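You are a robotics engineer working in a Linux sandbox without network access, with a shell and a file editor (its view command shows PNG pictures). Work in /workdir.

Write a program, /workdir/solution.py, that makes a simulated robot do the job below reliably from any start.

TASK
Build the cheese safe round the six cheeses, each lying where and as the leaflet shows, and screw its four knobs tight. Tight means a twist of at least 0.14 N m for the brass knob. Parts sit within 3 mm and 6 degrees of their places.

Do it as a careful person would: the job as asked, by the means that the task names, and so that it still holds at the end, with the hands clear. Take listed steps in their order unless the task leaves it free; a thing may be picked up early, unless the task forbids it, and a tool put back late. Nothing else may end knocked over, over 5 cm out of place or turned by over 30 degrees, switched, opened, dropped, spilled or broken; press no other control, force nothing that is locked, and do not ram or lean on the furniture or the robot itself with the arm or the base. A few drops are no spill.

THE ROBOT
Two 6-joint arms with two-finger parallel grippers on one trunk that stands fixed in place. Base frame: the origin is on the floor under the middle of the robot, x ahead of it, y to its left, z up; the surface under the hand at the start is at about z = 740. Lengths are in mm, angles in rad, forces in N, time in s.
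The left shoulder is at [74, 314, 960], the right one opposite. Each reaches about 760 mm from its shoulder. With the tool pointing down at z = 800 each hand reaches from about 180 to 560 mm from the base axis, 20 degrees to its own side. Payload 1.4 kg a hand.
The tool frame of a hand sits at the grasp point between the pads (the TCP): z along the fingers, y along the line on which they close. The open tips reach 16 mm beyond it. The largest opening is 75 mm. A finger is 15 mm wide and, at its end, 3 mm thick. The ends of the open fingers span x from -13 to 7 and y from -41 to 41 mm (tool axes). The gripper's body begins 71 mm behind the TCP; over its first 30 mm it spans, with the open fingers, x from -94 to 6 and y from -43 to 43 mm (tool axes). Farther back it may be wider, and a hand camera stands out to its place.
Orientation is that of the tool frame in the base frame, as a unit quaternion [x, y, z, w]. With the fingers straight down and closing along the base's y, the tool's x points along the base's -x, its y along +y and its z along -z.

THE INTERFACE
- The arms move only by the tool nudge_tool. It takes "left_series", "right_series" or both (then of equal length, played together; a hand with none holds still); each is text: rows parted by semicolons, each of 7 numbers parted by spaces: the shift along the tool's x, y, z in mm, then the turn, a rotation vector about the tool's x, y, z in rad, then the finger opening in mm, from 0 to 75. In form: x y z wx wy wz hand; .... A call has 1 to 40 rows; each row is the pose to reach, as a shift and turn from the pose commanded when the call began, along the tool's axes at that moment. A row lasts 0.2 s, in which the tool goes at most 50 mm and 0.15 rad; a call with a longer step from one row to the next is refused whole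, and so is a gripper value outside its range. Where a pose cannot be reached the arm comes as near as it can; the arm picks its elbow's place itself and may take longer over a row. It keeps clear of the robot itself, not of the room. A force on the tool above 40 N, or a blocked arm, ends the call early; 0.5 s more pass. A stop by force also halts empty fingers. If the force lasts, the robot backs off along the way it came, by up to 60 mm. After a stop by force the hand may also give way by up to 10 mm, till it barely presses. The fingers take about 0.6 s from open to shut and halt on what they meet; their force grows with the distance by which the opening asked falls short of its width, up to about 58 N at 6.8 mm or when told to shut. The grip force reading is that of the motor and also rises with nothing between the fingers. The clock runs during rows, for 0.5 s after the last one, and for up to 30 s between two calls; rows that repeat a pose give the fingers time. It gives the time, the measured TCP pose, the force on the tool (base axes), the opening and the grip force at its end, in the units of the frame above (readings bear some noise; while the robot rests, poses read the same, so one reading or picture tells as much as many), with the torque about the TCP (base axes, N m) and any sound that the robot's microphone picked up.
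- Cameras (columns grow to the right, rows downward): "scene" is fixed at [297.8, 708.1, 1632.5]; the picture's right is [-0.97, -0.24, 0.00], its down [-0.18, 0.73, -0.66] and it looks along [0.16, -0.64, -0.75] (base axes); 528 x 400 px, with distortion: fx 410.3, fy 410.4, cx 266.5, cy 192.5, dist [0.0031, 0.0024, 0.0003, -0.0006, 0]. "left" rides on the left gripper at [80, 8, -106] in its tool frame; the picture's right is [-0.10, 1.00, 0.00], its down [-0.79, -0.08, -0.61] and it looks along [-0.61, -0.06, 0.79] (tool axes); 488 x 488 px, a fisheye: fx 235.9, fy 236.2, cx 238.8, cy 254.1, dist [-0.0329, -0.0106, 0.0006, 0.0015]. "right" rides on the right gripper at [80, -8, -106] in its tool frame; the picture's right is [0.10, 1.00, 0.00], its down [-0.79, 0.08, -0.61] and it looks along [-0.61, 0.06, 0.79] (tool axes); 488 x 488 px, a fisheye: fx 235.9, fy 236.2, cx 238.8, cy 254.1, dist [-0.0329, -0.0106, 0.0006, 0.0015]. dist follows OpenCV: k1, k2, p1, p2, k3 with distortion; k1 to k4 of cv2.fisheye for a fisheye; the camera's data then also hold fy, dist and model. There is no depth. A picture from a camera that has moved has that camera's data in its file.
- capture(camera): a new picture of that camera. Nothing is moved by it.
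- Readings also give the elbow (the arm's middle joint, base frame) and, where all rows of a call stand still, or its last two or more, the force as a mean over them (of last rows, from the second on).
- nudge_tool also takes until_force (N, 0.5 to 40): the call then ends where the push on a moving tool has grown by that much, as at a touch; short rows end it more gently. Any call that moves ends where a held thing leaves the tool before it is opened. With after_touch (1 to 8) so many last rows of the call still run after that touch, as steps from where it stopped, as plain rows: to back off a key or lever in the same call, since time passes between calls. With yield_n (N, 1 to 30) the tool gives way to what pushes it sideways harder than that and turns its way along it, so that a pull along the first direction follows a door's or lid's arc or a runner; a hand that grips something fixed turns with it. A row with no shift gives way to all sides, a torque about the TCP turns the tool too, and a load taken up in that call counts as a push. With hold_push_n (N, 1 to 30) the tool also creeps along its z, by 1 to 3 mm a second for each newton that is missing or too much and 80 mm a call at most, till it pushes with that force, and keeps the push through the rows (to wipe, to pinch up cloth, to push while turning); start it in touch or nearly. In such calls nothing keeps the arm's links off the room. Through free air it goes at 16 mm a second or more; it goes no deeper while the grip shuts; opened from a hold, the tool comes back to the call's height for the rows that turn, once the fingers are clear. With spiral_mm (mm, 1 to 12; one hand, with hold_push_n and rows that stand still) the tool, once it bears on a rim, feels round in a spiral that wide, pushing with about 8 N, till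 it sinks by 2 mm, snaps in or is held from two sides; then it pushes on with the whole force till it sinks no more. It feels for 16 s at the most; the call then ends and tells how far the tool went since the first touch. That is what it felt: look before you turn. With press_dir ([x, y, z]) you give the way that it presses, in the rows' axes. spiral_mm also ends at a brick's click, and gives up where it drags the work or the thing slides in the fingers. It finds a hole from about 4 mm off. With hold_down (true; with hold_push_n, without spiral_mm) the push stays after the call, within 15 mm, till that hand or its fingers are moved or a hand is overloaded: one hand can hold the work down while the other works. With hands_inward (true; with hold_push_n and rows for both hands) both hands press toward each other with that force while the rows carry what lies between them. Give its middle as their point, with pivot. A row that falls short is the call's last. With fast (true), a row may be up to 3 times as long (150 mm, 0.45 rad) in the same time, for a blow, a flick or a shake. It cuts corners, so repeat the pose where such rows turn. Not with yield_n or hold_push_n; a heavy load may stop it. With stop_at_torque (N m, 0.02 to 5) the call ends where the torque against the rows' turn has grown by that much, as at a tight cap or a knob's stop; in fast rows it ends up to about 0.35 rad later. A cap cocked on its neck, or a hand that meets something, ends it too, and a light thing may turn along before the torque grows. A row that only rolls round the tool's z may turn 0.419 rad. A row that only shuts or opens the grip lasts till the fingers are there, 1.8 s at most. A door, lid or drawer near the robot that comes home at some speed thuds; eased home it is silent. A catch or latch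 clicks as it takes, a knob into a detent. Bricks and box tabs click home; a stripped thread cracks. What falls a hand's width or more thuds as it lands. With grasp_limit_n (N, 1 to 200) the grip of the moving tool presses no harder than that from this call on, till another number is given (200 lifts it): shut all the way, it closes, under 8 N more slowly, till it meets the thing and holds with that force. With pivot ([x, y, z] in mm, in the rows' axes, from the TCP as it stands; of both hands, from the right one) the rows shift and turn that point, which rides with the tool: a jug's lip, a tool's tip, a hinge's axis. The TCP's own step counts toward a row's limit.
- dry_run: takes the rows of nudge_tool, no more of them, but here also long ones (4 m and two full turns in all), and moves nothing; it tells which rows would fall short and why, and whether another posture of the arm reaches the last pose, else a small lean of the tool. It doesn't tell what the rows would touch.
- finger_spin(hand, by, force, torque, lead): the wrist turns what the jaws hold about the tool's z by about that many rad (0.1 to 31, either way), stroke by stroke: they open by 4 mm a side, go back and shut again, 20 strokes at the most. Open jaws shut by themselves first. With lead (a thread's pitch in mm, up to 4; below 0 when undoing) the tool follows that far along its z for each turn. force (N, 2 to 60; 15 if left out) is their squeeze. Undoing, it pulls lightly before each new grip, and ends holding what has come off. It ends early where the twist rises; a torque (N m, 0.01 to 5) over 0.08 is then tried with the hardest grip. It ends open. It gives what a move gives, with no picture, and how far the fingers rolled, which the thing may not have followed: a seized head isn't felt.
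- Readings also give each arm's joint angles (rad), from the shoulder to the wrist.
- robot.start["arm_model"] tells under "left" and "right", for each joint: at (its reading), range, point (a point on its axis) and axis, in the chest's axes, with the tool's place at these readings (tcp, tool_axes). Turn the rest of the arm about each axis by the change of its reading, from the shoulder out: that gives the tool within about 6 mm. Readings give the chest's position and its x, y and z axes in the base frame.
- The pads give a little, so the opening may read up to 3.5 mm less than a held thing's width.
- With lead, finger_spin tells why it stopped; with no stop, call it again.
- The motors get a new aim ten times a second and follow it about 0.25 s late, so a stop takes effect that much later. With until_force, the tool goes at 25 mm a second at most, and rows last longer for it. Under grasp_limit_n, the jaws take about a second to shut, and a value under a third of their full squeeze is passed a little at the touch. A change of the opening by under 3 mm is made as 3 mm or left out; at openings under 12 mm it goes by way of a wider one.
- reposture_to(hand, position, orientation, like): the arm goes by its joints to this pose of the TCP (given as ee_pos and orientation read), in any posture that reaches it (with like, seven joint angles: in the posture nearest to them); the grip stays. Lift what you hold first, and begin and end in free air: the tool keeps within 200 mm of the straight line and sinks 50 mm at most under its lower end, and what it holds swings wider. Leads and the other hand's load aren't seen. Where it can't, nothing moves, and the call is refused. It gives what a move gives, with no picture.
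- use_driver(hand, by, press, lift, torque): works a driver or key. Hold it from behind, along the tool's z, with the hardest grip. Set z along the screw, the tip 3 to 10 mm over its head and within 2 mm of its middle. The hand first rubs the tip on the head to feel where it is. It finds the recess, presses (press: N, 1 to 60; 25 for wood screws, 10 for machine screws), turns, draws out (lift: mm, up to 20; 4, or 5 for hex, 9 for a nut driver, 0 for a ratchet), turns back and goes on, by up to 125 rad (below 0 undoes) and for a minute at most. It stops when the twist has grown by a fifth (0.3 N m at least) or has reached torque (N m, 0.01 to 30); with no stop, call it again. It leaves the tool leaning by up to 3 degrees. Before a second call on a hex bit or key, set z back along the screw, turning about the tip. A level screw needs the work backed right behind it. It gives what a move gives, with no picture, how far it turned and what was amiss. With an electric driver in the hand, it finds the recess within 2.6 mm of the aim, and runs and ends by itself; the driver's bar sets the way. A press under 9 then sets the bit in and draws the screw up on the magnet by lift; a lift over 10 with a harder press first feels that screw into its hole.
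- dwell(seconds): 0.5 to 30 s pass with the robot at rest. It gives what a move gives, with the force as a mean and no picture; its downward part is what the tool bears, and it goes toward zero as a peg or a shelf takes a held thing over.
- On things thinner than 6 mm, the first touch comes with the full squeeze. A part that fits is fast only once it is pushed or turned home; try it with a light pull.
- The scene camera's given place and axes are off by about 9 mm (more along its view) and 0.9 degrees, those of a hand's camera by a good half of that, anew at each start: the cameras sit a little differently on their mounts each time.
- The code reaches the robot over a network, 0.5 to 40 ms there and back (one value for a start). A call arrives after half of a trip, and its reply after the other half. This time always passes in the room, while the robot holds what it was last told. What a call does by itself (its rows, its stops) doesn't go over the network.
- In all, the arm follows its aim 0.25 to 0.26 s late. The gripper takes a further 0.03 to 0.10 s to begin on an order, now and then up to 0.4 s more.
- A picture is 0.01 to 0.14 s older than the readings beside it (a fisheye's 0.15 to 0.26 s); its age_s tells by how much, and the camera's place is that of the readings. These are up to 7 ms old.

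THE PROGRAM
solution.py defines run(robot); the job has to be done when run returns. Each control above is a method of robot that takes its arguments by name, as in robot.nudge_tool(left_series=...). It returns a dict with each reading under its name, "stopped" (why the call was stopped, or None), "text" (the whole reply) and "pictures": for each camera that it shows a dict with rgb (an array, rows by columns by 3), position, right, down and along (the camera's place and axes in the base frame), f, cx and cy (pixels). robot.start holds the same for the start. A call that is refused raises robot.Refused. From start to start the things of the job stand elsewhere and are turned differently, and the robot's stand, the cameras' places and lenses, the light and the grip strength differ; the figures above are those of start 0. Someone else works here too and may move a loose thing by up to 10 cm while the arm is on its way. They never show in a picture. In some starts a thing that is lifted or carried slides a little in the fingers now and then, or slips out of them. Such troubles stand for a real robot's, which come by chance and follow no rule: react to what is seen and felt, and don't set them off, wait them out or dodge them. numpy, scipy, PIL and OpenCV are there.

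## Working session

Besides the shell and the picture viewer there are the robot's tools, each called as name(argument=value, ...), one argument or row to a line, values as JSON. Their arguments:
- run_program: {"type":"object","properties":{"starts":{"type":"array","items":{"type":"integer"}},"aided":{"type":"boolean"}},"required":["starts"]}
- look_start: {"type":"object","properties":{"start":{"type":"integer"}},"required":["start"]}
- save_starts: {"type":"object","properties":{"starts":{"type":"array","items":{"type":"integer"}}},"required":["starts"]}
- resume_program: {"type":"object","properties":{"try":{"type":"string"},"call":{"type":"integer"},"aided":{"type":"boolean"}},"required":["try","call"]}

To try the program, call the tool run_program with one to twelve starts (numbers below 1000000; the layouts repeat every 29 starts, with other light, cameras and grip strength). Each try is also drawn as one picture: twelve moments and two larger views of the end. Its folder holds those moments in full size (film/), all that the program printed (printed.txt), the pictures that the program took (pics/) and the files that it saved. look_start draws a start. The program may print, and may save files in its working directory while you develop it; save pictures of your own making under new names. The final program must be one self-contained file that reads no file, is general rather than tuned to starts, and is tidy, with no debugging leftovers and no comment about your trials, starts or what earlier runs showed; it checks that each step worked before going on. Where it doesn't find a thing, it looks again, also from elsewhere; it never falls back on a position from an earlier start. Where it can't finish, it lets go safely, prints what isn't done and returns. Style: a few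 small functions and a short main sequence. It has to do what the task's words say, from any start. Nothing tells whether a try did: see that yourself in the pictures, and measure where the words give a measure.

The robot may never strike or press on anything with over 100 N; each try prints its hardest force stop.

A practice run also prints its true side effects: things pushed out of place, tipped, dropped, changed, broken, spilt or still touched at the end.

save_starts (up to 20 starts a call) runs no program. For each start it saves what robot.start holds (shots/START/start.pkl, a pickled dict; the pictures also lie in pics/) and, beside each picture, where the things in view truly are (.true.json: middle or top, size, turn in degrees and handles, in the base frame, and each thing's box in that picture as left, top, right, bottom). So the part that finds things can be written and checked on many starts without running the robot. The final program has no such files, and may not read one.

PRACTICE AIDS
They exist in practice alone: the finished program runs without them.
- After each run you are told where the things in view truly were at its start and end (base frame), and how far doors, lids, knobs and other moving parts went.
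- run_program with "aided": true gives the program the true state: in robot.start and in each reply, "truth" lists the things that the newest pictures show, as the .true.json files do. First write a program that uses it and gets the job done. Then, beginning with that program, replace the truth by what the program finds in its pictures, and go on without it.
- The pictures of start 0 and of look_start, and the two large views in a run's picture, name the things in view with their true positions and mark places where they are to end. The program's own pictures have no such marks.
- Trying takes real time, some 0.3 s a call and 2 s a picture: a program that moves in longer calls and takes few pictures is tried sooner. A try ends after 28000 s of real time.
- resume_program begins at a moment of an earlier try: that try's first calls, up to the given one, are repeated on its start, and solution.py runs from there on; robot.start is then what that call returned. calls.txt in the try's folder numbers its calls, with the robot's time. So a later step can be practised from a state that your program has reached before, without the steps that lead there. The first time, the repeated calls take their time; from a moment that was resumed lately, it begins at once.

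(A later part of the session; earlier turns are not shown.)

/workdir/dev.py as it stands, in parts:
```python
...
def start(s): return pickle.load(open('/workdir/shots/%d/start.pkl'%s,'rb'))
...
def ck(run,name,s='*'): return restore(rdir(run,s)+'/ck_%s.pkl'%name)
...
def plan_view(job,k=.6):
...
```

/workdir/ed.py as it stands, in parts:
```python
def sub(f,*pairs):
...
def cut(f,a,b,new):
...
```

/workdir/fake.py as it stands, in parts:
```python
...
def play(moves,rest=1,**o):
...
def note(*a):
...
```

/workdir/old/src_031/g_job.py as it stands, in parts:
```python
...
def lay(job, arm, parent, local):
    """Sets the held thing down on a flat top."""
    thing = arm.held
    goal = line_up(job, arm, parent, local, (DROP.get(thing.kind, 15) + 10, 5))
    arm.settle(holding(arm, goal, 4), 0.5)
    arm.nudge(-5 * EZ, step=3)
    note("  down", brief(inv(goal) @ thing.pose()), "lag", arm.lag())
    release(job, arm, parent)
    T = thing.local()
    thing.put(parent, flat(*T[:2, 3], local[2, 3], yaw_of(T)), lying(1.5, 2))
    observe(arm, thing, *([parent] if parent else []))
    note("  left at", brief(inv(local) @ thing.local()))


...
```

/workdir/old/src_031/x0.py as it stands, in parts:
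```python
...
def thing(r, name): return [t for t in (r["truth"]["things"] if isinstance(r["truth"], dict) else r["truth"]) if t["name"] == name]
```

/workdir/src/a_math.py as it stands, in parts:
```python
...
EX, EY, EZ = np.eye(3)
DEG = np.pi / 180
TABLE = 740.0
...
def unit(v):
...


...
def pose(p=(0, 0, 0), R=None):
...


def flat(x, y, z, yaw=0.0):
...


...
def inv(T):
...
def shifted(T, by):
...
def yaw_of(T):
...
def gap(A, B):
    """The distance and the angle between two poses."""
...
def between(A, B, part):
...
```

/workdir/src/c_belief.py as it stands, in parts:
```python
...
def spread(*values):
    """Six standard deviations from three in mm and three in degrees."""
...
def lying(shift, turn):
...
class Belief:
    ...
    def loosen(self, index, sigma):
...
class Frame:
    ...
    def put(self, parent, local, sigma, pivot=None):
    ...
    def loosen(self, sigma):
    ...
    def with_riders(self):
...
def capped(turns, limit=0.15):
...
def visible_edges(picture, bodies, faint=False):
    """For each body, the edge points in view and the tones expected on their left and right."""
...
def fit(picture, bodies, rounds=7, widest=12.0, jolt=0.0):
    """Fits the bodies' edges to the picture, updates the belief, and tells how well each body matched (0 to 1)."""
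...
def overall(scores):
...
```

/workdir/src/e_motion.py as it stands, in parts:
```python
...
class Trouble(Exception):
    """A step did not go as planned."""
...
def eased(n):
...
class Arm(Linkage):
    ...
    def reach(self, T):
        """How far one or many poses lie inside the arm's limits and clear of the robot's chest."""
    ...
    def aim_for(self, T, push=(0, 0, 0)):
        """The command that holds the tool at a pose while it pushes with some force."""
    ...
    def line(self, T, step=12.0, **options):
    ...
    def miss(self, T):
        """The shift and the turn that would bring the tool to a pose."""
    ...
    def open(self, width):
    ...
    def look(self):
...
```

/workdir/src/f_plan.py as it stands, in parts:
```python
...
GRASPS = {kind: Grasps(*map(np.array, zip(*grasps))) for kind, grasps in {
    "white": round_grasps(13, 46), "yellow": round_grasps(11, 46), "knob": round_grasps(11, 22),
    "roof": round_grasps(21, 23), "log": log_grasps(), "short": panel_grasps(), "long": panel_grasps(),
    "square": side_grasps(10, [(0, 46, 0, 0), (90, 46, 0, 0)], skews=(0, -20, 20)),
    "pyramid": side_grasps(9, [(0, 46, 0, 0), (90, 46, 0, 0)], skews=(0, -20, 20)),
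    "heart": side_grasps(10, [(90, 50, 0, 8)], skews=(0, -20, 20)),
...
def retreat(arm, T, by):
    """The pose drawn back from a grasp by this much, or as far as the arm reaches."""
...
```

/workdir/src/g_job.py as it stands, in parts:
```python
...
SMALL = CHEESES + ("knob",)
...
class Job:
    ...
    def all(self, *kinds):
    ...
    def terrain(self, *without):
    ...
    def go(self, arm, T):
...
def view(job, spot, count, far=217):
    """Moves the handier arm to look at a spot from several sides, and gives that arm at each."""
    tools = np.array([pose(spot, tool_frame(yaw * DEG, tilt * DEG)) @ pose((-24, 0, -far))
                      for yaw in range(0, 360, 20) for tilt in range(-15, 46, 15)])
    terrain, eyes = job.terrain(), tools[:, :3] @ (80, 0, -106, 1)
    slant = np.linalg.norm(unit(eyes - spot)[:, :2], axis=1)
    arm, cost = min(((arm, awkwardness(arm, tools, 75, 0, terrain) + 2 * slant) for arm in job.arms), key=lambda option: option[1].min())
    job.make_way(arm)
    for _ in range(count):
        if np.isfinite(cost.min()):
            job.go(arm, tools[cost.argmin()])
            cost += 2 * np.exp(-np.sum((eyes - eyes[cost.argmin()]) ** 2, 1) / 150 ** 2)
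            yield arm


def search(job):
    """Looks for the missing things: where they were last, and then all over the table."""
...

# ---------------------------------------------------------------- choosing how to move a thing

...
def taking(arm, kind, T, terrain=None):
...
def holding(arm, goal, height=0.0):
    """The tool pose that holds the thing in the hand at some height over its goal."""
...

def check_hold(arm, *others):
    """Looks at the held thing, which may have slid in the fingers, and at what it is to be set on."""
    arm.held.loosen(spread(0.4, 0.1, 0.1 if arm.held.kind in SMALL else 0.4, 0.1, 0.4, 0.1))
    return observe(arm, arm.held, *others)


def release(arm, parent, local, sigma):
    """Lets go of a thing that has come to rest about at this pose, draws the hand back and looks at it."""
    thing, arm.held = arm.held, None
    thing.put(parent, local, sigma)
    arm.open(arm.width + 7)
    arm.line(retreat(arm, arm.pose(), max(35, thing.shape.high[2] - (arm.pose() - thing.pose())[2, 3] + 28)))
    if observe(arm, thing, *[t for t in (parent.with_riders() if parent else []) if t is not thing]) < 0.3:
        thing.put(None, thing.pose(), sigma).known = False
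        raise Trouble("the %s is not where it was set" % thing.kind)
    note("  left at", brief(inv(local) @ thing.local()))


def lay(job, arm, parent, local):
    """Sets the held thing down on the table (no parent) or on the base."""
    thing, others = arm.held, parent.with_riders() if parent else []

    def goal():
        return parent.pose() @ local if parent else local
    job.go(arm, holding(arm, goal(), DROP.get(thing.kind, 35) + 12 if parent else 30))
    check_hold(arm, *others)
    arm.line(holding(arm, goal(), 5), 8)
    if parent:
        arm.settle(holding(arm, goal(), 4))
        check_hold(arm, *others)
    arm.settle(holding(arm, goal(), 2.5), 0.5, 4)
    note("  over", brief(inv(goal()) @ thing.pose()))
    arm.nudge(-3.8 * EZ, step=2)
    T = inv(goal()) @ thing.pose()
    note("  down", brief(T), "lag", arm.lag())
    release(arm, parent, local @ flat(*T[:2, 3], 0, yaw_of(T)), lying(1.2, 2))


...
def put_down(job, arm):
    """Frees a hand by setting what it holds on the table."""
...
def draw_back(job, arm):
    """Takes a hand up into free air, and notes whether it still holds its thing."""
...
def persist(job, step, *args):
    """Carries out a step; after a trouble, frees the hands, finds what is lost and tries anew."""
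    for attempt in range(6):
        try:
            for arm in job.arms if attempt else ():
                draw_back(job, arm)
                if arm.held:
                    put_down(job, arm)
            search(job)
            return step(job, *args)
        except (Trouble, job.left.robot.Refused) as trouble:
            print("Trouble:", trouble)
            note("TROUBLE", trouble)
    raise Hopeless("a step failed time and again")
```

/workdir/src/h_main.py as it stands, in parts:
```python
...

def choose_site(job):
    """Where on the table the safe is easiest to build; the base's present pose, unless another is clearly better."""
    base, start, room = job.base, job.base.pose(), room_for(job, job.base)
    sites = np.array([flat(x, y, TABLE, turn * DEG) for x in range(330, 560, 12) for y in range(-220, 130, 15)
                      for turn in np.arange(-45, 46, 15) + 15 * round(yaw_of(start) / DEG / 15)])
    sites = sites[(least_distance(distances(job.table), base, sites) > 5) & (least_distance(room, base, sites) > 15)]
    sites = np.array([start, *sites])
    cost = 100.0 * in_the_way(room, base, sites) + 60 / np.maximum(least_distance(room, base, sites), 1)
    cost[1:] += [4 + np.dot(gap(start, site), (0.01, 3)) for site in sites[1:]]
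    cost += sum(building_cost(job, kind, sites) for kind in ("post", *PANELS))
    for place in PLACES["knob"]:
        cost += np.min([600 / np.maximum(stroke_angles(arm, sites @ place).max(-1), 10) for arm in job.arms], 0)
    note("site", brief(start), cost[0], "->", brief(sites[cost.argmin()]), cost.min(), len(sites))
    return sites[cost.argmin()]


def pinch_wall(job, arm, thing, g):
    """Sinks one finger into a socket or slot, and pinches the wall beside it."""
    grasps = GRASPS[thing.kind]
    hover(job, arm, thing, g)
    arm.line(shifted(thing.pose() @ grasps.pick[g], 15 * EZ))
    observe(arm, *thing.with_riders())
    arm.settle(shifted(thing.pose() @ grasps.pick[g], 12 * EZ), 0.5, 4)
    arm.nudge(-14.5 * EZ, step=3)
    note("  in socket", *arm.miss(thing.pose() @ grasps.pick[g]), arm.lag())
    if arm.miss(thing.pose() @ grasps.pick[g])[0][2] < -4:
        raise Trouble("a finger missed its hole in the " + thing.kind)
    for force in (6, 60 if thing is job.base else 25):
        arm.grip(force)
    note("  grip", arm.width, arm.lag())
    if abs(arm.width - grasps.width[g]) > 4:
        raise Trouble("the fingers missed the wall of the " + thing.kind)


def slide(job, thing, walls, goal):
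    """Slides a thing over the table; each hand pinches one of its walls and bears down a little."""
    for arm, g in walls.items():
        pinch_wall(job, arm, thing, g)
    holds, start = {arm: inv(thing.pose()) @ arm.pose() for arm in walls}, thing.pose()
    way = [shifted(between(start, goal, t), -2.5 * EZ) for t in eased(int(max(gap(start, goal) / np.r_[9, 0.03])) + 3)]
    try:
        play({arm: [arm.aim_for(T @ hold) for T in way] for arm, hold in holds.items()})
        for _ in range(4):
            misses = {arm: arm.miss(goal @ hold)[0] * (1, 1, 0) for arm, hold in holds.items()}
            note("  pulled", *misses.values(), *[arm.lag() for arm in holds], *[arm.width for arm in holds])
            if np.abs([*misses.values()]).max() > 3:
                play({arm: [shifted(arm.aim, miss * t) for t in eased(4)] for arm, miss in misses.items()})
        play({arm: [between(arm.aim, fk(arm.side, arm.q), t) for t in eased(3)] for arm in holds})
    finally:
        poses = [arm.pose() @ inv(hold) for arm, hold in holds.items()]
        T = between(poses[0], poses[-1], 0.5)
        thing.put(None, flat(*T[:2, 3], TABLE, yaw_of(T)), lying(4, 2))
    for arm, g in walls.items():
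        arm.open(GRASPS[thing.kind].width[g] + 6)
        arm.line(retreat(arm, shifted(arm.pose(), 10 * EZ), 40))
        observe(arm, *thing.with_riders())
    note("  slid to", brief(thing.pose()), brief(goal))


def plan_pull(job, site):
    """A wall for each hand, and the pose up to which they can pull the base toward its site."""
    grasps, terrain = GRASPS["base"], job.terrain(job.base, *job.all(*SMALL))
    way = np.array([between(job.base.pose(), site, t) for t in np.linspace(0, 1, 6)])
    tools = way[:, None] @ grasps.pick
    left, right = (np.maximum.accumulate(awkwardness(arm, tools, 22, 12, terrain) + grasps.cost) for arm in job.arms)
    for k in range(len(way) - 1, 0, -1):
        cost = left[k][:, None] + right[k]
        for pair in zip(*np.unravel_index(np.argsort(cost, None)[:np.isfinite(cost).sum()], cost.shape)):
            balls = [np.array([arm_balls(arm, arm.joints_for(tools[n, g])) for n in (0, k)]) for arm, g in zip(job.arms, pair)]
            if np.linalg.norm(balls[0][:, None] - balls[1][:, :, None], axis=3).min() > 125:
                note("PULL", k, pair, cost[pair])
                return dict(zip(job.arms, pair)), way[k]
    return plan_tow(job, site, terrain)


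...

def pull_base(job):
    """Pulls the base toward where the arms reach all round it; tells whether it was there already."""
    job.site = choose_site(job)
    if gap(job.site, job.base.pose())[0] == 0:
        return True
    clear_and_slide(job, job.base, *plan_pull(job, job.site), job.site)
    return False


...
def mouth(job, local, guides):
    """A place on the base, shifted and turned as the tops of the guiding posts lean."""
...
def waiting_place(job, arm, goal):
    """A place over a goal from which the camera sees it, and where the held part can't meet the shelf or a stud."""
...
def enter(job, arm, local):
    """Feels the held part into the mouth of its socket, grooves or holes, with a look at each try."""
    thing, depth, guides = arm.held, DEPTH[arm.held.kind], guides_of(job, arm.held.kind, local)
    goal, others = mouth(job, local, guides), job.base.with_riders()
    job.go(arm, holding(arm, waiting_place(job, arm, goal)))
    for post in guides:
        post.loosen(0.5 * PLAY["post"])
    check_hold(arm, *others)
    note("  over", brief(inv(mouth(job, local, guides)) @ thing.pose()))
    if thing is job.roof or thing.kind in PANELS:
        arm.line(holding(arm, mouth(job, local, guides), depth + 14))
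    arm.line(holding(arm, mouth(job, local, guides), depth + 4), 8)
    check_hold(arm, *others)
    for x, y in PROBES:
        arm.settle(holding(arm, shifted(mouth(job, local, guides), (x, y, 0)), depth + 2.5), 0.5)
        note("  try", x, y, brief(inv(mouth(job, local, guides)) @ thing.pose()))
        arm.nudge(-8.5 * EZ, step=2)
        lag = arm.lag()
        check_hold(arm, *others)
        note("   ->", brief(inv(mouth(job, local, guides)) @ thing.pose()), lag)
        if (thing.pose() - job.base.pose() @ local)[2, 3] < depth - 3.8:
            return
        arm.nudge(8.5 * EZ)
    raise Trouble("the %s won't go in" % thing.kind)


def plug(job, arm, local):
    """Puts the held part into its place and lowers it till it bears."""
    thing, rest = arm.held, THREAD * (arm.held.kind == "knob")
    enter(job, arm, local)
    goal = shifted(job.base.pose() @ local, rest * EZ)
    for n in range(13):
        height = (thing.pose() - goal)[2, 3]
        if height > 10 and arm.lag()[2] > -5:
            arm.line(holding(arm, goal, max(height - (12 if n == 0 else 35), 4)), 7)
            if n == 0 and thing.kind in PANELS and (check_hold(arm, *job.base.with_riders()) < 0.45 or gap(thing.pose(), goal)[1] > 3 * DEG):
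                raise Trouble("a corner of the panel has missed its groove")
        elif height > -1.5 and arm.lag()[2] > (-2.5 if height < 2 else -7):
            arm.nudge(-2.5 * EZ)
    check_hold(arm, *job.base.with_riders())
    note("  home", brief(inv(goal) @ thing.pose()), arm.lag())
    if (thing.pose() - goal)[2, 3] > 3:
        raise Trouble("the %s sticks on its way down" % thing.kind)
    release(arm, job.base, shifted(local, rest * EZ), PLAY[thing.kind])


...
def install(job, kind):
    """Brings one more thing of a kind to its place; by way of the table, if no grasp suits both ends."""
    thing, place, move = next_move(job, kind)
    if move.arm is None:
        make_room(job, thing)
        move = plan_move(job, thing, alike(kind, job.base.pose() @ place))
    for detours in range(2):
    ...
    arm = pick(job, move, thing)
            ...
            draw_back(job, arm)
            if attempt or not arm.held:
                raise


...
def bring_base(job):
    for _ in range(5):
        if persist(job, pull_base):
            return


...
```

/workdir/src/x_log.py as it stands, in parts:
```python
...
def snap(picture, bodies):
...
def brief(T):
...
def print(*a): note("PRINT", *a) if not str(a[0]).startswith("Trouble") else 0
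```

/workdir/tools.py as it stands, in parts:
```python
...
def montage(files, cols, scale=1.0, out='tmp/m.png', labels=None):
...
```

```bash
cd /workdir && cat fake.py go.sh build.sh rep.sh ed.py; cat dev.py
```

```text
"""Offline dry run of the planning with perfect arms: python fake.py run start [checkpoint]"""
import dev,sys,time
from dev import *
G=vars(dev); LOG=[]
class R:
    class Refused(Exception): pass
def play(moves,rest=1,**o):
    for arm,aims in moves.items():
        last=arm.aim
        for T in aims:
            d,a=gap(last,T); last=T
            assert d<=(150 if o.get('fast') else 50) and a<=(.45 if o.get('fast') else .15),(d,a)
            if ik(arm.side,T)[1]<-.01: raise Trouble('FAKE out of reach %.2f'%ik(arm.side,T)[1])
        G['simt']+=.2*(len(aims)+rest)+.5
        arm.aim=aims[-1]; w=arm.opening or getattr(arm,'want',21)
        arm.set_reading(ik(arm.side,arm.aim),w); arm.reply={arm.hand+'_moment':[0,0,.3],arm.hand+'_grip_force':0}
    if 'stop_at_torque' in o: G['simt']+=100; return True
    return False
def observe(arm,thing,*o): return .8
real_reach=dev.hover
def hover(job,arm,thing,g):
    real_reach(job,arm,thing,g); arm.want=8 if thing.kind in PANELS and GRASPS[thing.kind].width[g]<13 else GRASPS[thing.kind].width[g]
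real_screw=dev.screw
def screw(job,knob):
    for a in job.arms: a.want=21
    real_screw(job,knob)
def note(*a):
    if str(a[0]).split()[0] in('PICK','TROUBLE','trouble','site','PULL','RACK','SCREW','NOT','SEARCH'): LOG.append(' '.join(str(round(float(x),1) if isinstance(x,(float,np.floating)) else x) for x in a))
G.update(play=play,observe=observe,hover=hover,screw=screw,note=note,checkpoint=lambda *a:0,print=lambda *a:0,simt=0,search=lambda job:0)
def dry(run,s,name='survey'):
    job=ck(run,name,s); LOG.clear(); G['simt']=0; t=time.time()
    job.__dict__.setdefault("rack", job.things[4])
    for a in job.arms: a.robot=R; a.__dict__.setdefault('blocked',[])
    for th in job.missing(): print('missing',th.kind); job.things.remove(th)
    try:
        if name=='survey': dev.bring_base(job)
        dev.build(job); dev.stand_clear(job); res='ok'
    except Hopeless as e: res='FAILED %s'%e
    picks=[l.split() for l in LOG if l.startswith('PICK')]
    print(s,res,'picks',len(picks),'sim %d cpu %d'%(G['simt'],time.time()-t),[l for l in LOG if l.startswith(('site','PULL'))],[l[5:] for l in LOG if l.startswith(('RACK','SCREW'))],sorted({l for l in LOG if l.lower().startswith('trouble')}),flush=True)
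    return job
if __name__=='__main__':
    for s in sys.argv[2].split(','):
        dry(int(sys.argv[1]),int(s))
        if len(sys.argv)>3: print('\n'.join(LOG))
#!/bin/bash
# usage: go.sh experiment [run checkpoint [start]]
cd /workdir; ./build.sh $1 >/dev/null
if [ -n "$2" ]; then d=$(ls -d runs/$(printf %03d $2)_start${4:-*}); echo "{\"load\": \"/workdir/$d/ck_$3.pkl\"}" > tmp/conf.json; echo $d $(grep "CHECKPOINT $3\$" $d/notes.txt); else echo '{}' > tmp/conf.json; fi
#!/bin/bash
# usage: build.sh [experiment file]
cd /workdir
if [ -n "$1" ]; then cat src/[a-h]_*.py src/x_log.py src/$1.py > solution.py; else cat src/[a-h]_*.py > solution.py; fi
python -c "import ast;ast.parse(open('solution.py').read())"; wc -l solution.py
#!/bin/bash
# usage: rep.sh run  -> short report of each start
for d in /workdir/runs/$(printf %03d $1)_start${2:-*}; do echo "== $(basename $d): picks $(grep -c PICK $d/notes.txt) pecks $(grep -c '  try' $d/notes.txt) $(grep 'real time' $d/notes.txt | cut -c1-60)"; grep -E "TROUBLE|trouble|!!|DONE|MISSING \[.+\]|Traceback|Error|SEARCH|PRINT" $d/notes.txt | cut -c1-${W:-150} | head -${N:-14}; done
def sub(f,*pairs):
    f='/workdir/src/'+[x for x in __import__('os').listdir('/workdir/src') if x.startswith(f)][0]; s=open(f).read()
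    for a,b in zip(pairs[::2],pairs[1::2]):
        assert a in s,(f,a); s=s.replace(a,b)
    open(f,'w').write(s)
def cut(f,a,b,new):
    f='/workdir/src/'+[x for x in __import__('os').listdir('/workdir/src') if x.startswith(f)][0]; s=open(f).read()
    i=s.index(a); j=s.index(b,i) if b else len(s); open(f,'w').write(s[:i]+new+s[j:])
import glob, pickle, json, os, sys, time
from tools import montage
for f in sorted(glob.glob('/workdir/src/[a-h]_*.py')): exec(compile(open(f).read(),f,'exec'))
np.set_printoptions(precision=2,suppress=True,linewidth=170)
def start(s): return pickle.load(open('/workdir/shots/%d/start.pkl'%s,'rb'))
def log(run,s='*'): return pickle.load(open(glob.glob('/workdir/runs/%03d_start%s/log.pkl'%(run,s))[0],'rb'))
def cam_pose(p): return pose(p["position"], np.column_stack([p["right"], p["down"], p["along"]]))
def truth(s):
    T=[]
    for f in glob.glob('/workdir/shots/%d/pics/*.true.json'%(s%29)):
        for t in json.load(open(f))['things']:
            if not any(u['name']==t['name'] and np.linalg.norm(np.subtract(u['centre'],t['centre']))<3 for u in T): T.append(t)
    return T
def reading(r,h):
    T=fk(SIDE[h],np.delete(r[h+'_joint angles'],2)); T[:3,3]=r[h+'_ee_pos']; return T
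def world(r):
    b=Belief(); arms={}
    for h in SIDE:
        T=reading(r,h); arms[h]=Linkage(b,SIDE[h],ik(SIDE[h],T),inv(T)@cam_pose(r['pictures'][h]))
    return b,arms
def take(arm,p,w=75.0):
    arm.set_reading(ik(arm.side,cam_pose(p)@inv(arm.mount)),w); return Picture(p,arm)
def overlay(pic,bodies,scale=3,box=None,found=True):
    im=(255*(pic.raw[...,::-1]/255.)**.75).astype(np.uint8)
    if box is None: box=(0,0,488,488)
    x0,y0,x1,y1=box
    im=cv2.resize(im[y0:y1,x0:x1],None,fx=scale,fy=scale,interpolation=cv2.INTER_CUBIC)
    for b,(i,s) in visible_edges(pic,bodies).items():
        uv,n,J=edge_geometry(pic,b,i); o,w=search_edges(pic,uv,n,s,np.full(len(i),.7))
        for p,ww in zip(uv,w):
            cv2.circle(im,tuple((((p-(x0,y0)+.5)*scale-.5)*16).astype(int)),16 if scale<5 else 24,(0,255,0) if ww>.5 else (0,0,255),-1,cv2.LINE_AA,4)
    return im[::-1,::-1].copy()
def crop(pic,body,bodies=None,size=480):
    uv=pic.project(apply(inv(pic.arm.camera.pose())@body.pose(),body.shape.points)); c=(uv.min(0)+uv.max(0))/2; r=int(min(243,(uv.max(0)-uv.min(0)).max()/2+6))
    c=np.clip(c,r,488-r).astype(int)
    im=overlay(pic,bodies or [body],size/(2*r),(c[0]-r,c[1]-r,c[0]+r,c[1]+r)); return cv2.resize(im,(size,size))
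KIND={'short gauze panel':'short','marble base':'base','wooden roof':'roof','round white cheese':'white','log cheese':'log','slatted shelf':'shelf','heart cheese':'heart','long gauze panel':'long','grooved post':'post','pyramid cheese':'pyramid','round yellow cheese':'yellow','square cheese':'square'}
def true_pose(t):
    k=KIND[t['name']]; return flat(*t['centre'][:2],t['foot_top_z'][0]+(TENON if k=='post' else 0),t['yaw']*DEG)
def from_truth(b,T):
    for t in T:
        k=KIND[t['name']]; b.things.append(Frame(b,k).put(None,true_pose(t),lying(.6,.5) if k not in('post','short','long') else spread(.6,.6,1.5,.5,.5,.5)))
    for k,ns in (('post rack',('post',)),('panel rack',('short','long'))):
        P=[t.pose() for t in b.things if t.kind in ns]
        if len(P)==4: b.things.append(Frame(b,k).put(None,flat(*np.mean(P,0)[:2,3],TABLE,yaw_of(P[0])),lying(1,.6)))
def shots(L):
    last=L[0]
    for r in L:
        if 'left_width' in r: last=r
        for h,p in r.get('pictures',{}).items():
            if h in SIDE: yield h,p,last
def retake(arms,h,p,last):
    for o in SIDE:
        if o!=h: arms[o].set_reading(ik(SIDE[o],reading(last,o)),last[o+'_width'])
    return take(arms[h],p,last[h+'_width'])
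def pixel_rays(pic,uv):
    d=(uv-pic.centre)/pic.focal; r=np.linalg.norm(d,axis=-1)+1e-9; t=r.copy()
    for _ in range(6): t=r/np.polyval([*pic.dist[::-1],1],t*t)
    return np.concatenate([d*(np.sin(t)/r)[...,None],np.cos(t)[...,None]],-1)
def paint_samples(pic):
    uv=np.stack(np.meshgrid(np.arange(0,488,2.),np.arange(0,340,2.)),-1); C=pic.arm.camera.pose()
    R=pixel_rays(pic,uv).reshape(-1,3)@C[:3,:3].T; d,p,u=cast_rays(pic,R); X=C[:3,3]+R*d[:,None]
    code=(p*3+np.where(u>.9,0,np.where(abs(u)<.35,1,2))).reshape(uv.shape[:2]).astype(np.uint8); k=np.ones((3,3),np.uint8)
    ok=((cv2.erode(code,k)==cv2.dilate(code,k))&pic.shows(uv)).ravel()&(d<600)&((p!=0)|((X[:,0]>330)&(X[:,0]<700)&(X[:,1]>-550)&(X[:,1]<450)))
    return code.ravel()[ok],tone(pic.rgb[:340:2,::2]).reshape(-1,3)[ok]
def log(run,s='*'):
    L=pickle.load(open(glob.glob('/workdir/runs/%03d_start%s/log.pkl'%(run,s))[0],'rb'))
    for r in L:
        for p in r.get('pictures',{}).values():
            if p['rgb'].ndim<3: p['rgb']=cv2.imdecode(p['rgb'],1)
    return L
exec(compile(open('/workdir/src/x_log.py').read(),'x_log','exec'))
del print; sys.tracebacklimit=-4 if 0 else 8
def note(*a):
    if "offers" not in str(a[0]) or os.environ.get("V"): print(*[round(float(x), 2) if isinstance(x, (float, np.floating)) else x for x in a])
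def rdir(run,s='*'): return glob.glob('/workdir/runs/%03d_start%s'%(run,s))[0]
def ck(run,name,s='*'): return restore(rdir(run,s)+'/ck_%s.pkl'%name)
def snaps(run,ns,s='*',cols=3,size=520,kinds=None,dots=True,half=None):
    ims=[]
    for n in ns:
        j,rows=pickle.load(open(rdir(run,s)+'/snaps/%04d.pkl'%n,'rb')); im=(255*(cv2.imdecode(j,1)/255.)**.7).astype(np.uint8)
        sel=[r[1] for r in rows if (r[0] in kinds if kinds else not r[0].startswith('finger'))] or [np.array([[0,0],[487,487.]])]
        uv=np.vstack(sel); c=(uv.min(0)+uv.max(0))/2; r=half or int(min(243,(uv.max(0)-uv.min(0)).max()/2+25)); c=np.clip(c,r,488-r).astype(int); k=size/(2*r)
        im=cv2.resize(im[c[1]-r:c[1]+r,c[0]-r:c[0]+r],(size,size),interpolation=cv2.INTER_CUBIC)
        for kind,uv,w in rows*dots:
            for p,ww in zip(uv,w): cv2.circle(im,tuple((((p-c+r+.5)*k-.5)*16).astype(int)),18,(0,255,0) if ww>.5 else (0,0,255),-1,cv2.LINE_AA,4)
        ims.append(im[::-1,::-1].copy())
    montage(ims,cols,labels=ns)
def plan_view(job,k=.6):
    im=np.where(job.table[...,None],(90,60,40),(20,20,20)).astype(np.uint8); im=cv2.resize(im,None,fx=3*k,fy=3*k,interpolation=0)
    for t in sorted([t for t in job.things if t.known],key=lambda t:t.pose()[2,3]+t.shape.high[2]):
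        P=cv2.convexHull(((apply(t.pose(),t.shape.cloud)[:,1::-1]-GRID[0,0,::-1])*k).astype(np.int32)); cv2.polylines(im,[P],True,(255,255,255),1)
    im=im[::-1,::-1].copy()
    for t in job.things:
        if t.known and t.kind in SMALL:
            p=(t.pose()[1::-1,3]-GRID[0,0,::-1])*k; cv2.putText(im,t.kind[:2],(int(im.shape[1]-p[0]-7),int(im.shape[0]-p[1]+3)),0,.35,(0,255,255),1)
    return im
```

```bash
cd /workdir && export OMP_NUM_THREADS=1 && sed -i "s/if ik(arm.side,T)\[1\]<-.01: raise Trouble('FAKE out of reach %.2f'%ik(arm.side,T)\[1\])/if leeway(ik(arm.side,T))<-.01 or gap(fk(arm.side,ik(arm.side,T)),T)[0]>1: raise Trouble('FAKE out of reach %.2f'%leeway(ik(arm.side,T)))/; s/arm.hand+'_grip_force':0}/arm.hand+'_grip_force':0,arm.hand+'_wrist_force':[0,0,0]}/" fake.py && python - <<'E' 2>&1 | tail
from ed import *
cut('h_','def slide(job','def plan_pull','''def haul(holds, start, goal, drag):
    """Moves the hands on a thing in stages; they make up for how far the pull bends them, and bear down a little."""
    pulls = {arm: drag * unit(((goal - start) @ hold)[:3, 3]) for arm, hold in holds.items()}
    for part in (*np.linspace(0, 1, int(max(gap(start, goal) / np.r_[35, 0.12])) + 2)[1:], 1):
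        aims = {arm: arm.aim_for(between(start, goal, part) @ hold, (*pulls[arm][:2], -5)) for arm, hold in holds.items()}
        play({arm: [between(arm.aim, aim, t) for t in eased(6)] for arm, aim in aims.items()})
        pulls = {arm: capped(-np.array(arm.reply[arm.hand + "_wrist_force"]), 2 * drag) for arm in holds}
        note("  hauled", part, *[(*arm.miss(between(start, goal, part) @ hold), arm.reply[arm.hand + "_wrist_force"], arm.width) for arm, hold in holds.items()])
    play({arm: [between(arm.aim, arm.aim_for(pose(arm.pose()[:3, 3], (goal @ hold)[:3, :3])), t) for t in eased(4)]
          for arm, hold in holds.items()})


def slide(job, thing, walls, goal):
    """Slides a thing over the table, as far toward a goal as the hands keep their pinch on its walls."""
    for arm, g in walls.items():
        pinch_wall(job, arm, thing, g)
    holds, sigma = {arm: inv(thing.pose()) @ arm.pose() for arm in walls}, lying(4, 2)
    try:
        haul(holds, thing.pose(), goal, 6.0 if thing is job.base else 1.5)
    except Trouble as trouble:
        print("The %s stopped short: %s" % (thing.kind, trouble))
        sigma = lying(10, 5)
    poses = [arm.pose() @ inv(holds[arm]) for arm in [arm for arm in holds if arm.width > 8] or holds]
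    T = between(poses[0], poses[-1], 0.5)
    thing.put(None, flat(*T[:2, 3], TABLE, yaw_of(T)), sigma)
    for arm, g in walls.items():
        arm.open(GRASPS[thing.kind].width[g] + 6)
    for arm in walls:
        arm.line(retreat(arm, shifted(arm.pose(), 10 * EZ), 40))
    thing.known = min([observe(arm, *thing.with_riders()) for arm in walls]) > 0.4
    note("  slid to", brief(thing.pose()), brief(goal), brief(T))


''')
sub('h_','for force in (6, 60 if thing is job.base else 25):','for force in (6, 18, 60 if thing is job.base else 25):')
cut('g_','def observe(arm','# ---------------------------------------------------------------- choosing how','''def match_up(picture, thing, *others):
    """Fits things to a picture, allowing that the first has shifted; tells how well that one and its riders matched."""
    arm, belief, group = picture.arm, thing.belief, thing.with_riders()
    loose = thing.parent if "rack" in str(getattr(thing.parent, "kind", "")) else thing
    sigma, jolts = lying(6, 4), np.random.default_rng(0).normal(size=(7, 6)) * np.c_[[0, 1, 1, 1, 2, 2, 2]]
    if thing is arm.held:
        sigma, jolts = spread(4, 0.3, 4, 0.5, 5, 0.5), np.outer([0, 1.5, -1.5, 3, -3, 5, -5], [0, 0, 0, 0, 1, 0])
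    mean, cov, results = belief.mean, belief.cov, []
    for jolt in (None, *jolts):
        if not results or max(result[0] for result in results) < (0.68 if len(results) < 4 and not group[1:] else 0.52):
            belief.mean, belief.cov, start = mean, cov, 0 * mean
            if results:
                loose.loosen(sigma * np.maximum(1, np.abs(jolt)))
                belief.loosen(arm.slack, 2 * arm.SLACK * (thing is not arm.held))
                start[loose.index] = jolt * sigma
            scores = fit(picture, [thing, *others], 9 if results else 7, jolt=start)
            match = overall([scores[t] for t in group if t in scores])
            results.append((match - 0.08 * bool(results), belief.mean, belief.cov, len(results), scores))
    match, belief.mean, belief.cov, width, scores = max(results, key=lambda result: result[0])
    note("  see", arm.hand, "%.2f:" % match, *["%s %.2f/%d" % (t.kind, *v) for t, v in scores.items()], "WIDE%d %.2f" % (width, results[0][0]) if width else "")
    return match


def observe(arm, thing, *others):
    picture = arm.look()
    match = match_up(picture, thing, *others, *arm.parts)
    snap(picture, [thing, *others, *arm.parts])
    return match


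''')
cut('g_','def check_hold','def release','''def check_hold(arm, support=None):
    """Looks at the held thing, which may have slid in the fingers, and at what it is to be set on."""
    arm.held.loosen(spread(0.4, 0.1, 0.1 if arm.held.kind in SMALL else 0.4, 0.1, 0.4, 0.1))
    picture, group = arm.look(), support.with_riders() if support else []
    match = match_up(picture, arm.held, *arm.parts)
    if group and sum(len(index) for index, _ in visible_edges(picture, group).values()) > 30:
        support.known = match_up(picture, *group) > 0.25
    snap(picture, [arm.held, *group, *arm.parts])
    if group and not support.known:
        raise Trouble("the %s is not where it was" % support.kind)
    return match


''')
sub('g_','''    thing, others = arm.held, parent.with_riders() if parent else []
''','''    thing = arm.held
''','check_hold(arm, *others)','check_hold(arm, parent)',
'''            for arm in job.arms if attempt else ():
                draw_back(job, arm)
                if arm.held:
                    put_down(job, arm)
            search(job)
''','''            for arm in job.arms if attempt else ():
                draw_back(job, arm)
            search(job)
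            for arm in job.arms:
                if arm.held:
                    put_down(job, arm)
''','+ 2 * slant) for arm in job.arms)','+ 2 * slant + 3 * bool(arm.held)) for arm in job.arms)')
sub('h_','''    goal, others = mouth(job, local, guides), job.base.with_riders()
    job.go(arm, holding(arm, waiting_place(job, arm, goal)))''','''    job.go(arm, holding(arm, waiting_place(job, arm, mouth(job, local, guides))))''','check_hold(arm, *others)','check_hold(arm, job.base)','check_hold(arm, *job.base.with_riders())','check_hold(arm, job.base)',
'''            if attempt or not arm.held:''','''            if attempt or not arm.held or not job.base.known:''')
sub('h_','def choose_site(job):','def choose_site(job, gain):','cost[1:] += [4 + np.dot','cost[1:] += [gain + np.dot','def pull_base(job):','def pull_base(job, gain):','job.site = choose_site(job)','job.site = choose_site(job, gain)',
'''    for _ in range(5):
        if persist(job, pull_base):''','''    for gain in (4, 8, 8, 12, 20):
        if persist(job, pull_base, gain):''')
E
grep -n "check_hold" src/*.py | head -20; ls runs | tail -30
```

```text
src/g_job.py:291:def check_hold(arm, support=None):
src/g_job.py:323:    check_hold(arm, parent)
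src/g_job.py:327:        check_hold(arm, parent)
src/h_main.py:255:    check_hold(arm, job.base)
src/h_main.py:260:    check_hold(arm, job.base)
src/h_main.py:266:        check_hold(arm, job.base)
src/h_main.py:283:            if n == 0 and thing.kind in PANELS and (check_hold(arm, job.base) < 0.45 or gap(thing.pose(), goal)[1] > 3 * DEG):
src/h_main.py:287:    check_hold(arm, job.base)
023_start11
024_start18
024_start25
024_start9
025_start18
026_start18
027_start18
028_start11
029_start11
030_start11
031_start11
032_start17
033_start0
033_start10
033_start13
033_start20
033_start23
033_start5
034_start0
034_start10
034_start13
034_start20
034_start23
034_start5
035_start0
035_start10
035_start13
035_start20
035_start23
035_start5
```

```bash
cd /workdir && export OMP_NUM_THREADS=1 && (python fake.py 35 0,10 2>&1 | tail -12 | cut -c1-700) & (cd /workdir; OMP_NUM_THREADS=1 python fake.py 33 5,13,20,23 2>&1 | tail -12 | cut -c1-700); wait
```

```text
    lay(job, pick(job, move, thing), None, move.goal)
    ~~~^^^^^^^^^^^^^^^^^^^^^^^^^^^^^^^^^^^^^^^^^^^^^^
  File "/workdir/src/g_job.py", line 323, in lay
    check_hold(arm, parent)
    ~~~~~~~~~~^^^^^^^^^^^^^
  File "/workdir/src/g_job.py", line 294, in check_hold
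    picture, group = arm.look(), support.with_riders() if support else []
                     ~~~~~~~~^^
  File "/workdir/src/e_motion.py", line 145, in look
    data = self.robot.capture(camera=self.hand)["pictures"][self.hand]
           ^^^^^^^^^^^^^^^^^^
AttributeError: type object 'R' has no attribute 'capture'
    lay(job, pick(job, move, thing), None, move.goal)
    ~~~^^^^^^^^^^^^^^^^^^^^^^^^^^^^^^^^^^^^^^^^^^^^^^
  File "/workdir/src/g_job.py", line 323, in lay
    check_hold(arm, parent)
    ~~~~~~~~~~^^^^^^^^^^^^^
  File "/workdir/src/g_job.py", line 294, in check_hold
    picture, group = arm.look(), support.with_riders() if support else []
                     ~~~~~~~~^^
  File "/workdir/src/e_motion.py", line 145, in look
    data = self.robot.capture(camera=self.hand)["pictures"][self.hand]
           ^^^^^^^^^^^^^^^^^^
AttributeError: type object 'R' has no attribute 'capture'
```

```bash
cd /workdir && sed -i 's/G.update(play=play,/G.update(check_hold=lambda *a:.8,play=play,/' fake.py; export OMP_NUM_THREADS=1; (python fake.py 35 0,10 2>&1 | tail -12 | cut -c1-700) & (python fake.py 33 5,13,20,23 2>&1 | tail -12 | cut -c1-700); wait
```

```text
0 FAILED a step failed time and again picks 30 sim 878 cpu 78 ['site [679.8  19.2 739.8  -0.    0.   -3.8] 521.1 -> [474. -70. 740.   0.   0.  30.] 66.9 566', 'PULL 5 (np.int64(100), np.int64(4)) 1.6', 'site [466.6 -71.  740.    0.    0.   30. ] 58.4 -> [450. -10. 740.   0.   0.  75.] 57.2 620', 'PULL 5 (np.int64(124), np.int64(4)) 1.4', 'site [443.4  -9.4 740.    0.    0.   75. ] 45.1 -> [443.4  -9.4 740.    0.    0.   75. ] 45.1 588'] ['33.2 9.0 [-15.9 -27.7   0.1   0.    0.    0. ]'] ['TROUBLE the long is out of reach']
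10 FAILED a step failed time and again picks 8 sim 274 cpu 52 ['site [671.  -28.7 740.1  -0.   -0.   82.1] 428.3 -> [378. -10. 740.   0.   0.  90.] 31.2 398', 'PULL 4 (np.int64(92), np.int64(124)) 4.9', 'site [428.6 -13.4 740.    0.    0.   88.4] 30.6 -> [428.6 -13.4 740.    0.    0.   88.4] 30.6 438'] [] ['TROUBLE the white is out of reach']
5 ok picks 26 sim 1461 cpu 126 ['site [607.   10.8 740.1  -0.2   0.1   6.9] 244.0 -> [354.  50. 740.   0.   0.   0.] 33.6 1652', 'PULL 5 (np.int64(71), np.int64(11)) 4.7', 'site [346.9  48.4 740.    0.    0.    0. ] 26.7 -> [346.9  48.4 740.    0.    0.    0. ] 26.7 1652'] ['6.1 5.7 [  2.2 -31.9  -0.    0.    0.  -21. ]', ' left 210 10.0', ' right 220 0.0', ' left 230 0.0', ' right 150 30.0'] []
13 ok picks 24 sim 1392 cpu 73 ['site [642.7 -71.9 740.1  -0.2  -0.   -2.3] 406.5 -> [402. -40. 740.   0.   0.   0.] 36.8 631', 'PULL 4 (np.int64(100), np.int64(12)) 1.3', 'site [444.8 -46.9 740.    0.    0.   -0.5] 95.4 -> [402.   5. 740.   0.   0.   0.] 36.8 631', 'PULL 5 (np.int64(124), np.int64(36)) 1.2', 'site [395.6   6.5 740.    0.    0.    0. ] 28.0 -> [395.6   6.5 740.    0.    0.    0. ] 28.0 631'] ['3.9 3.9 [0. 0. 0. 0. 0. 0.]', ' right 230 0.0', ' left 140 20.0', ' left 230 0.0', ' right 140 30.0'] []
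20 ok picks 26 sim 1425 cpu 59 ['site [ 599.2 -154.8  740.1   -0.     0.    90.5] 249.3 -> [426. -40. 740.   0.   0.  90.] 42.8 545', 'PULL 5 (np.int64(92), np.int64(124)) 1.4', 'site [418.2 -39.5 740.    0.    0.   90. ] 35.2 -> [418.2 -39.5 740.    0.    0.   90. ] 35.2 545'] ['8.4 6.2 [-13.6 -28.9  -0.1  -0.    0.   21. ]', ' left 130 20.0', ' right 180 10.0', ' left 220 0.0', ' right 220 0.0'] []
23 ok picks 29 sim 1504 cpu 66 ['site [ 658.8 -107.9  740.1   -0.    -0.    83.6] 454.9 -> [ 426. -145.  740.    0.    0.   90.] 54.5 459', 'PULL tow 1 100 41.2', 'site [ 620.5 -141.9  740.     0.     0.    83.6] 305.4 -> [ 426. -145.  740.    0.    0.   90.] 58.1 459', 'PULL 5 (np.int64(92), np.int64(100)) 2.3', 'site [ 421.3 -144.7  740.     0.     0.    90. ] 47.6 -> [ 421.3 -144.7  740.     0.     0.    90. ] 47.6 459'] ['34.2 7.3 [ -1.9 -31.9   0.    0.    0.   21. ]', ' right 210 10.0', ' right 220 0.0', ' right 230 0.0', ' right 140 30.0'] []
```

```bash
cd /workdir && export OMP_NUM_THREADS=1; cat > z.py <<'E'
from dev import *
ims=[]
for run,s in ((35,10),(35,0),(33,10),(33,0)):
    job=ck(run,'survey',s); ims.append(plan_view(job))
    for a in job.arms: print(run,s,a.hand,'off',job.belief.mean[a.offset]/DEG,'trim',job.belief.mean[a.trim],'foot',job.belief.mean[a.foot.index]/spread(1,1,1,1,1,1))
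    for t in job.all('white','long'):
        for a in job.arms:
            G=GRASPS[t.kind]; T=t.pose()@G.pick
            c=taking(a,t.kind,t.pose()); c2=taking(a,t.kind,t.pose(),job.terrain(t))
            if a.reach(T).max()>-.3: print('  ',t.kind,brief(t.pose()),a.hand,'reach',a.reach(T).max().round(2),np.isfinite(c).sum(),np.isfinite(c2).sum(), c.min())
montage(ims[:2],1)
E
python z.py 2>&1 | tail -40
```

```text
35 10 left off [ 0.7   0.04  1.07  1.45  1.2  -2.1 ] trim [ 5.86 -0.92  5.96] foot [ 0.    0.    0.   -0.29 -0.6  -0.  ]
35 10 right off [ 0.43 -0.37 -0.35 -0.99 -0.16  0.78] trim [-10.03  -4.46   0.13] foot [ 0.    0.    0.    0.02 -0.91 -0.  ]
   white [707.6 173.  740.1  -0.   -0.1   3.6] left reach 0.71 17 0 1.7237766336997784
   white [707.6 173.  740.1  -0.   -0.1   3.6] right reach 0.0 0 0 inf
   long [585.8 240.3 746.   -0.3   0.1 -91.1] left reach 0.76 46 25 1.4213239897017966
   long [585.8 240.3 746.   -0.3   0.1 -91.1] right reach 0.0 0 0 inf
   long [624.  239.7 746.4   0.    0.1 -91. ] left reach 0.62 38 19 2.0968408206538713
   long [624.  239.7 746.4   0.    0.1 -91. ] right reach 0.0 0 0 inf
35 0 left off [ 0.71  0.3  -1.56 -1.59  1.81 -1.22] trim [-22.79   0.12  -4.85] foot [ 0.    0.    0.   -0.11 -1.14 -0.  ]
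35 0 right off [ 0.92 -0.04 -0.89 -6.08  0.68 -2.09] trim [-34.78  -0.21   1.37] foot [ 0.    0.    0.    0.08 -0.72 -0.  ]
   white [369.4  13.2 740.    0.   -0.    2.4] left reach 1.09 131 115 0.17393319319107547
   white [369.4  13.2 740.    0.   -0.    2.4] right reach 1.09 122 112 0.18612482412086284
   long [638.3 244.2 745.6  -0.6   0.5 -89.9] left reach 0.35 21 7 3.2450075182023523
   long [638.3 244.2 745.6  -0.6   0.5 -89.9] right reach 0.0 0 0 inf
   long [676.5 244.8 746.2  -0.4   0.1 -90.2] left reach 0.06 0 0 inf
   long [676.5 244.8 746.2  -0.4   0.1 -90.2] right reach 0.0 0 0 inf
33 10 left off [ 0.5  -0.02 -0.32  2.82  1.14 -1.89] trim [ 4.59 -1.55 -1.18] foot [ 0.    0.    0.   -0.23 -0.5   0.  ]
33 10 right off [ 0.52 -0.18 -0.11 -1.51 -0.04  0.51] trim [-9.55 -4.93  4.05] foot [ 0.    0.    0.    0.17 -0.63  0.  ]
   white [702.6 172.1 740.1   0.   -0.    5.6] left reach 0.75 20 0 1.6872548618121803
   white [702.6 172.1 740.1   0.   -0.    5.6] right reach 0.0 0 0 inf
   long [584.6 240.4 745.9  -0.4   0.2 -90.8] left reach 0.76 50 29 1.4164359754611042
   long [584.6 240.4 745.9  -0.4   0.2 -90.8] right reach 0.0 0 0 inf
   long [622.8 240.3 746.   -0.3   0.3 -90.6] left reach 0.62 37 19 2.103702503160709
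   long [622.8 240.3 746.   -0.3   0.3 -90.6] right reach 0.0 0 0 inf
33 0 left off [ 0.36  0.33 -0.45 -2.73  1.73 -1.48] trim [-20.46  -2.46   1.77] foot [ 0.    0.    0.   -0.35 -0.9  -0.  ]
33 0 right off [ 0.49 -0.04 -0.45 -6.44  0.63 -2.05] trim [-34.74   0.02   3.72] foot [ 0.    0.    0.   -0.08 -0.65 -0.  ]
   white [373.2  11.5 740.    0.   -0.   -2.1] left reach 1.12 129 114 0.1737360419547952
   white [373.2  11.5 740.    0.   -0.   -2.1] right reach 1.1 124 114 0.18611566009072522
   long [640.2 242.2 746.2  -0.2   0.2 -89.3] left reach 0.34 21 5 3.2862990336509696
   long [640.2 242.2 746.2  -0.2   0.2 -89.3] right reach 0.0 0 0 inf
   long [678.6 242.8 746.1  -0.3   0.2 -89.6] left reach 0.04 0 0 inf
   long [678.6 242.8 746.1  -0.3   0.2 -89.6] right reach 0.0 0 0 inf
```

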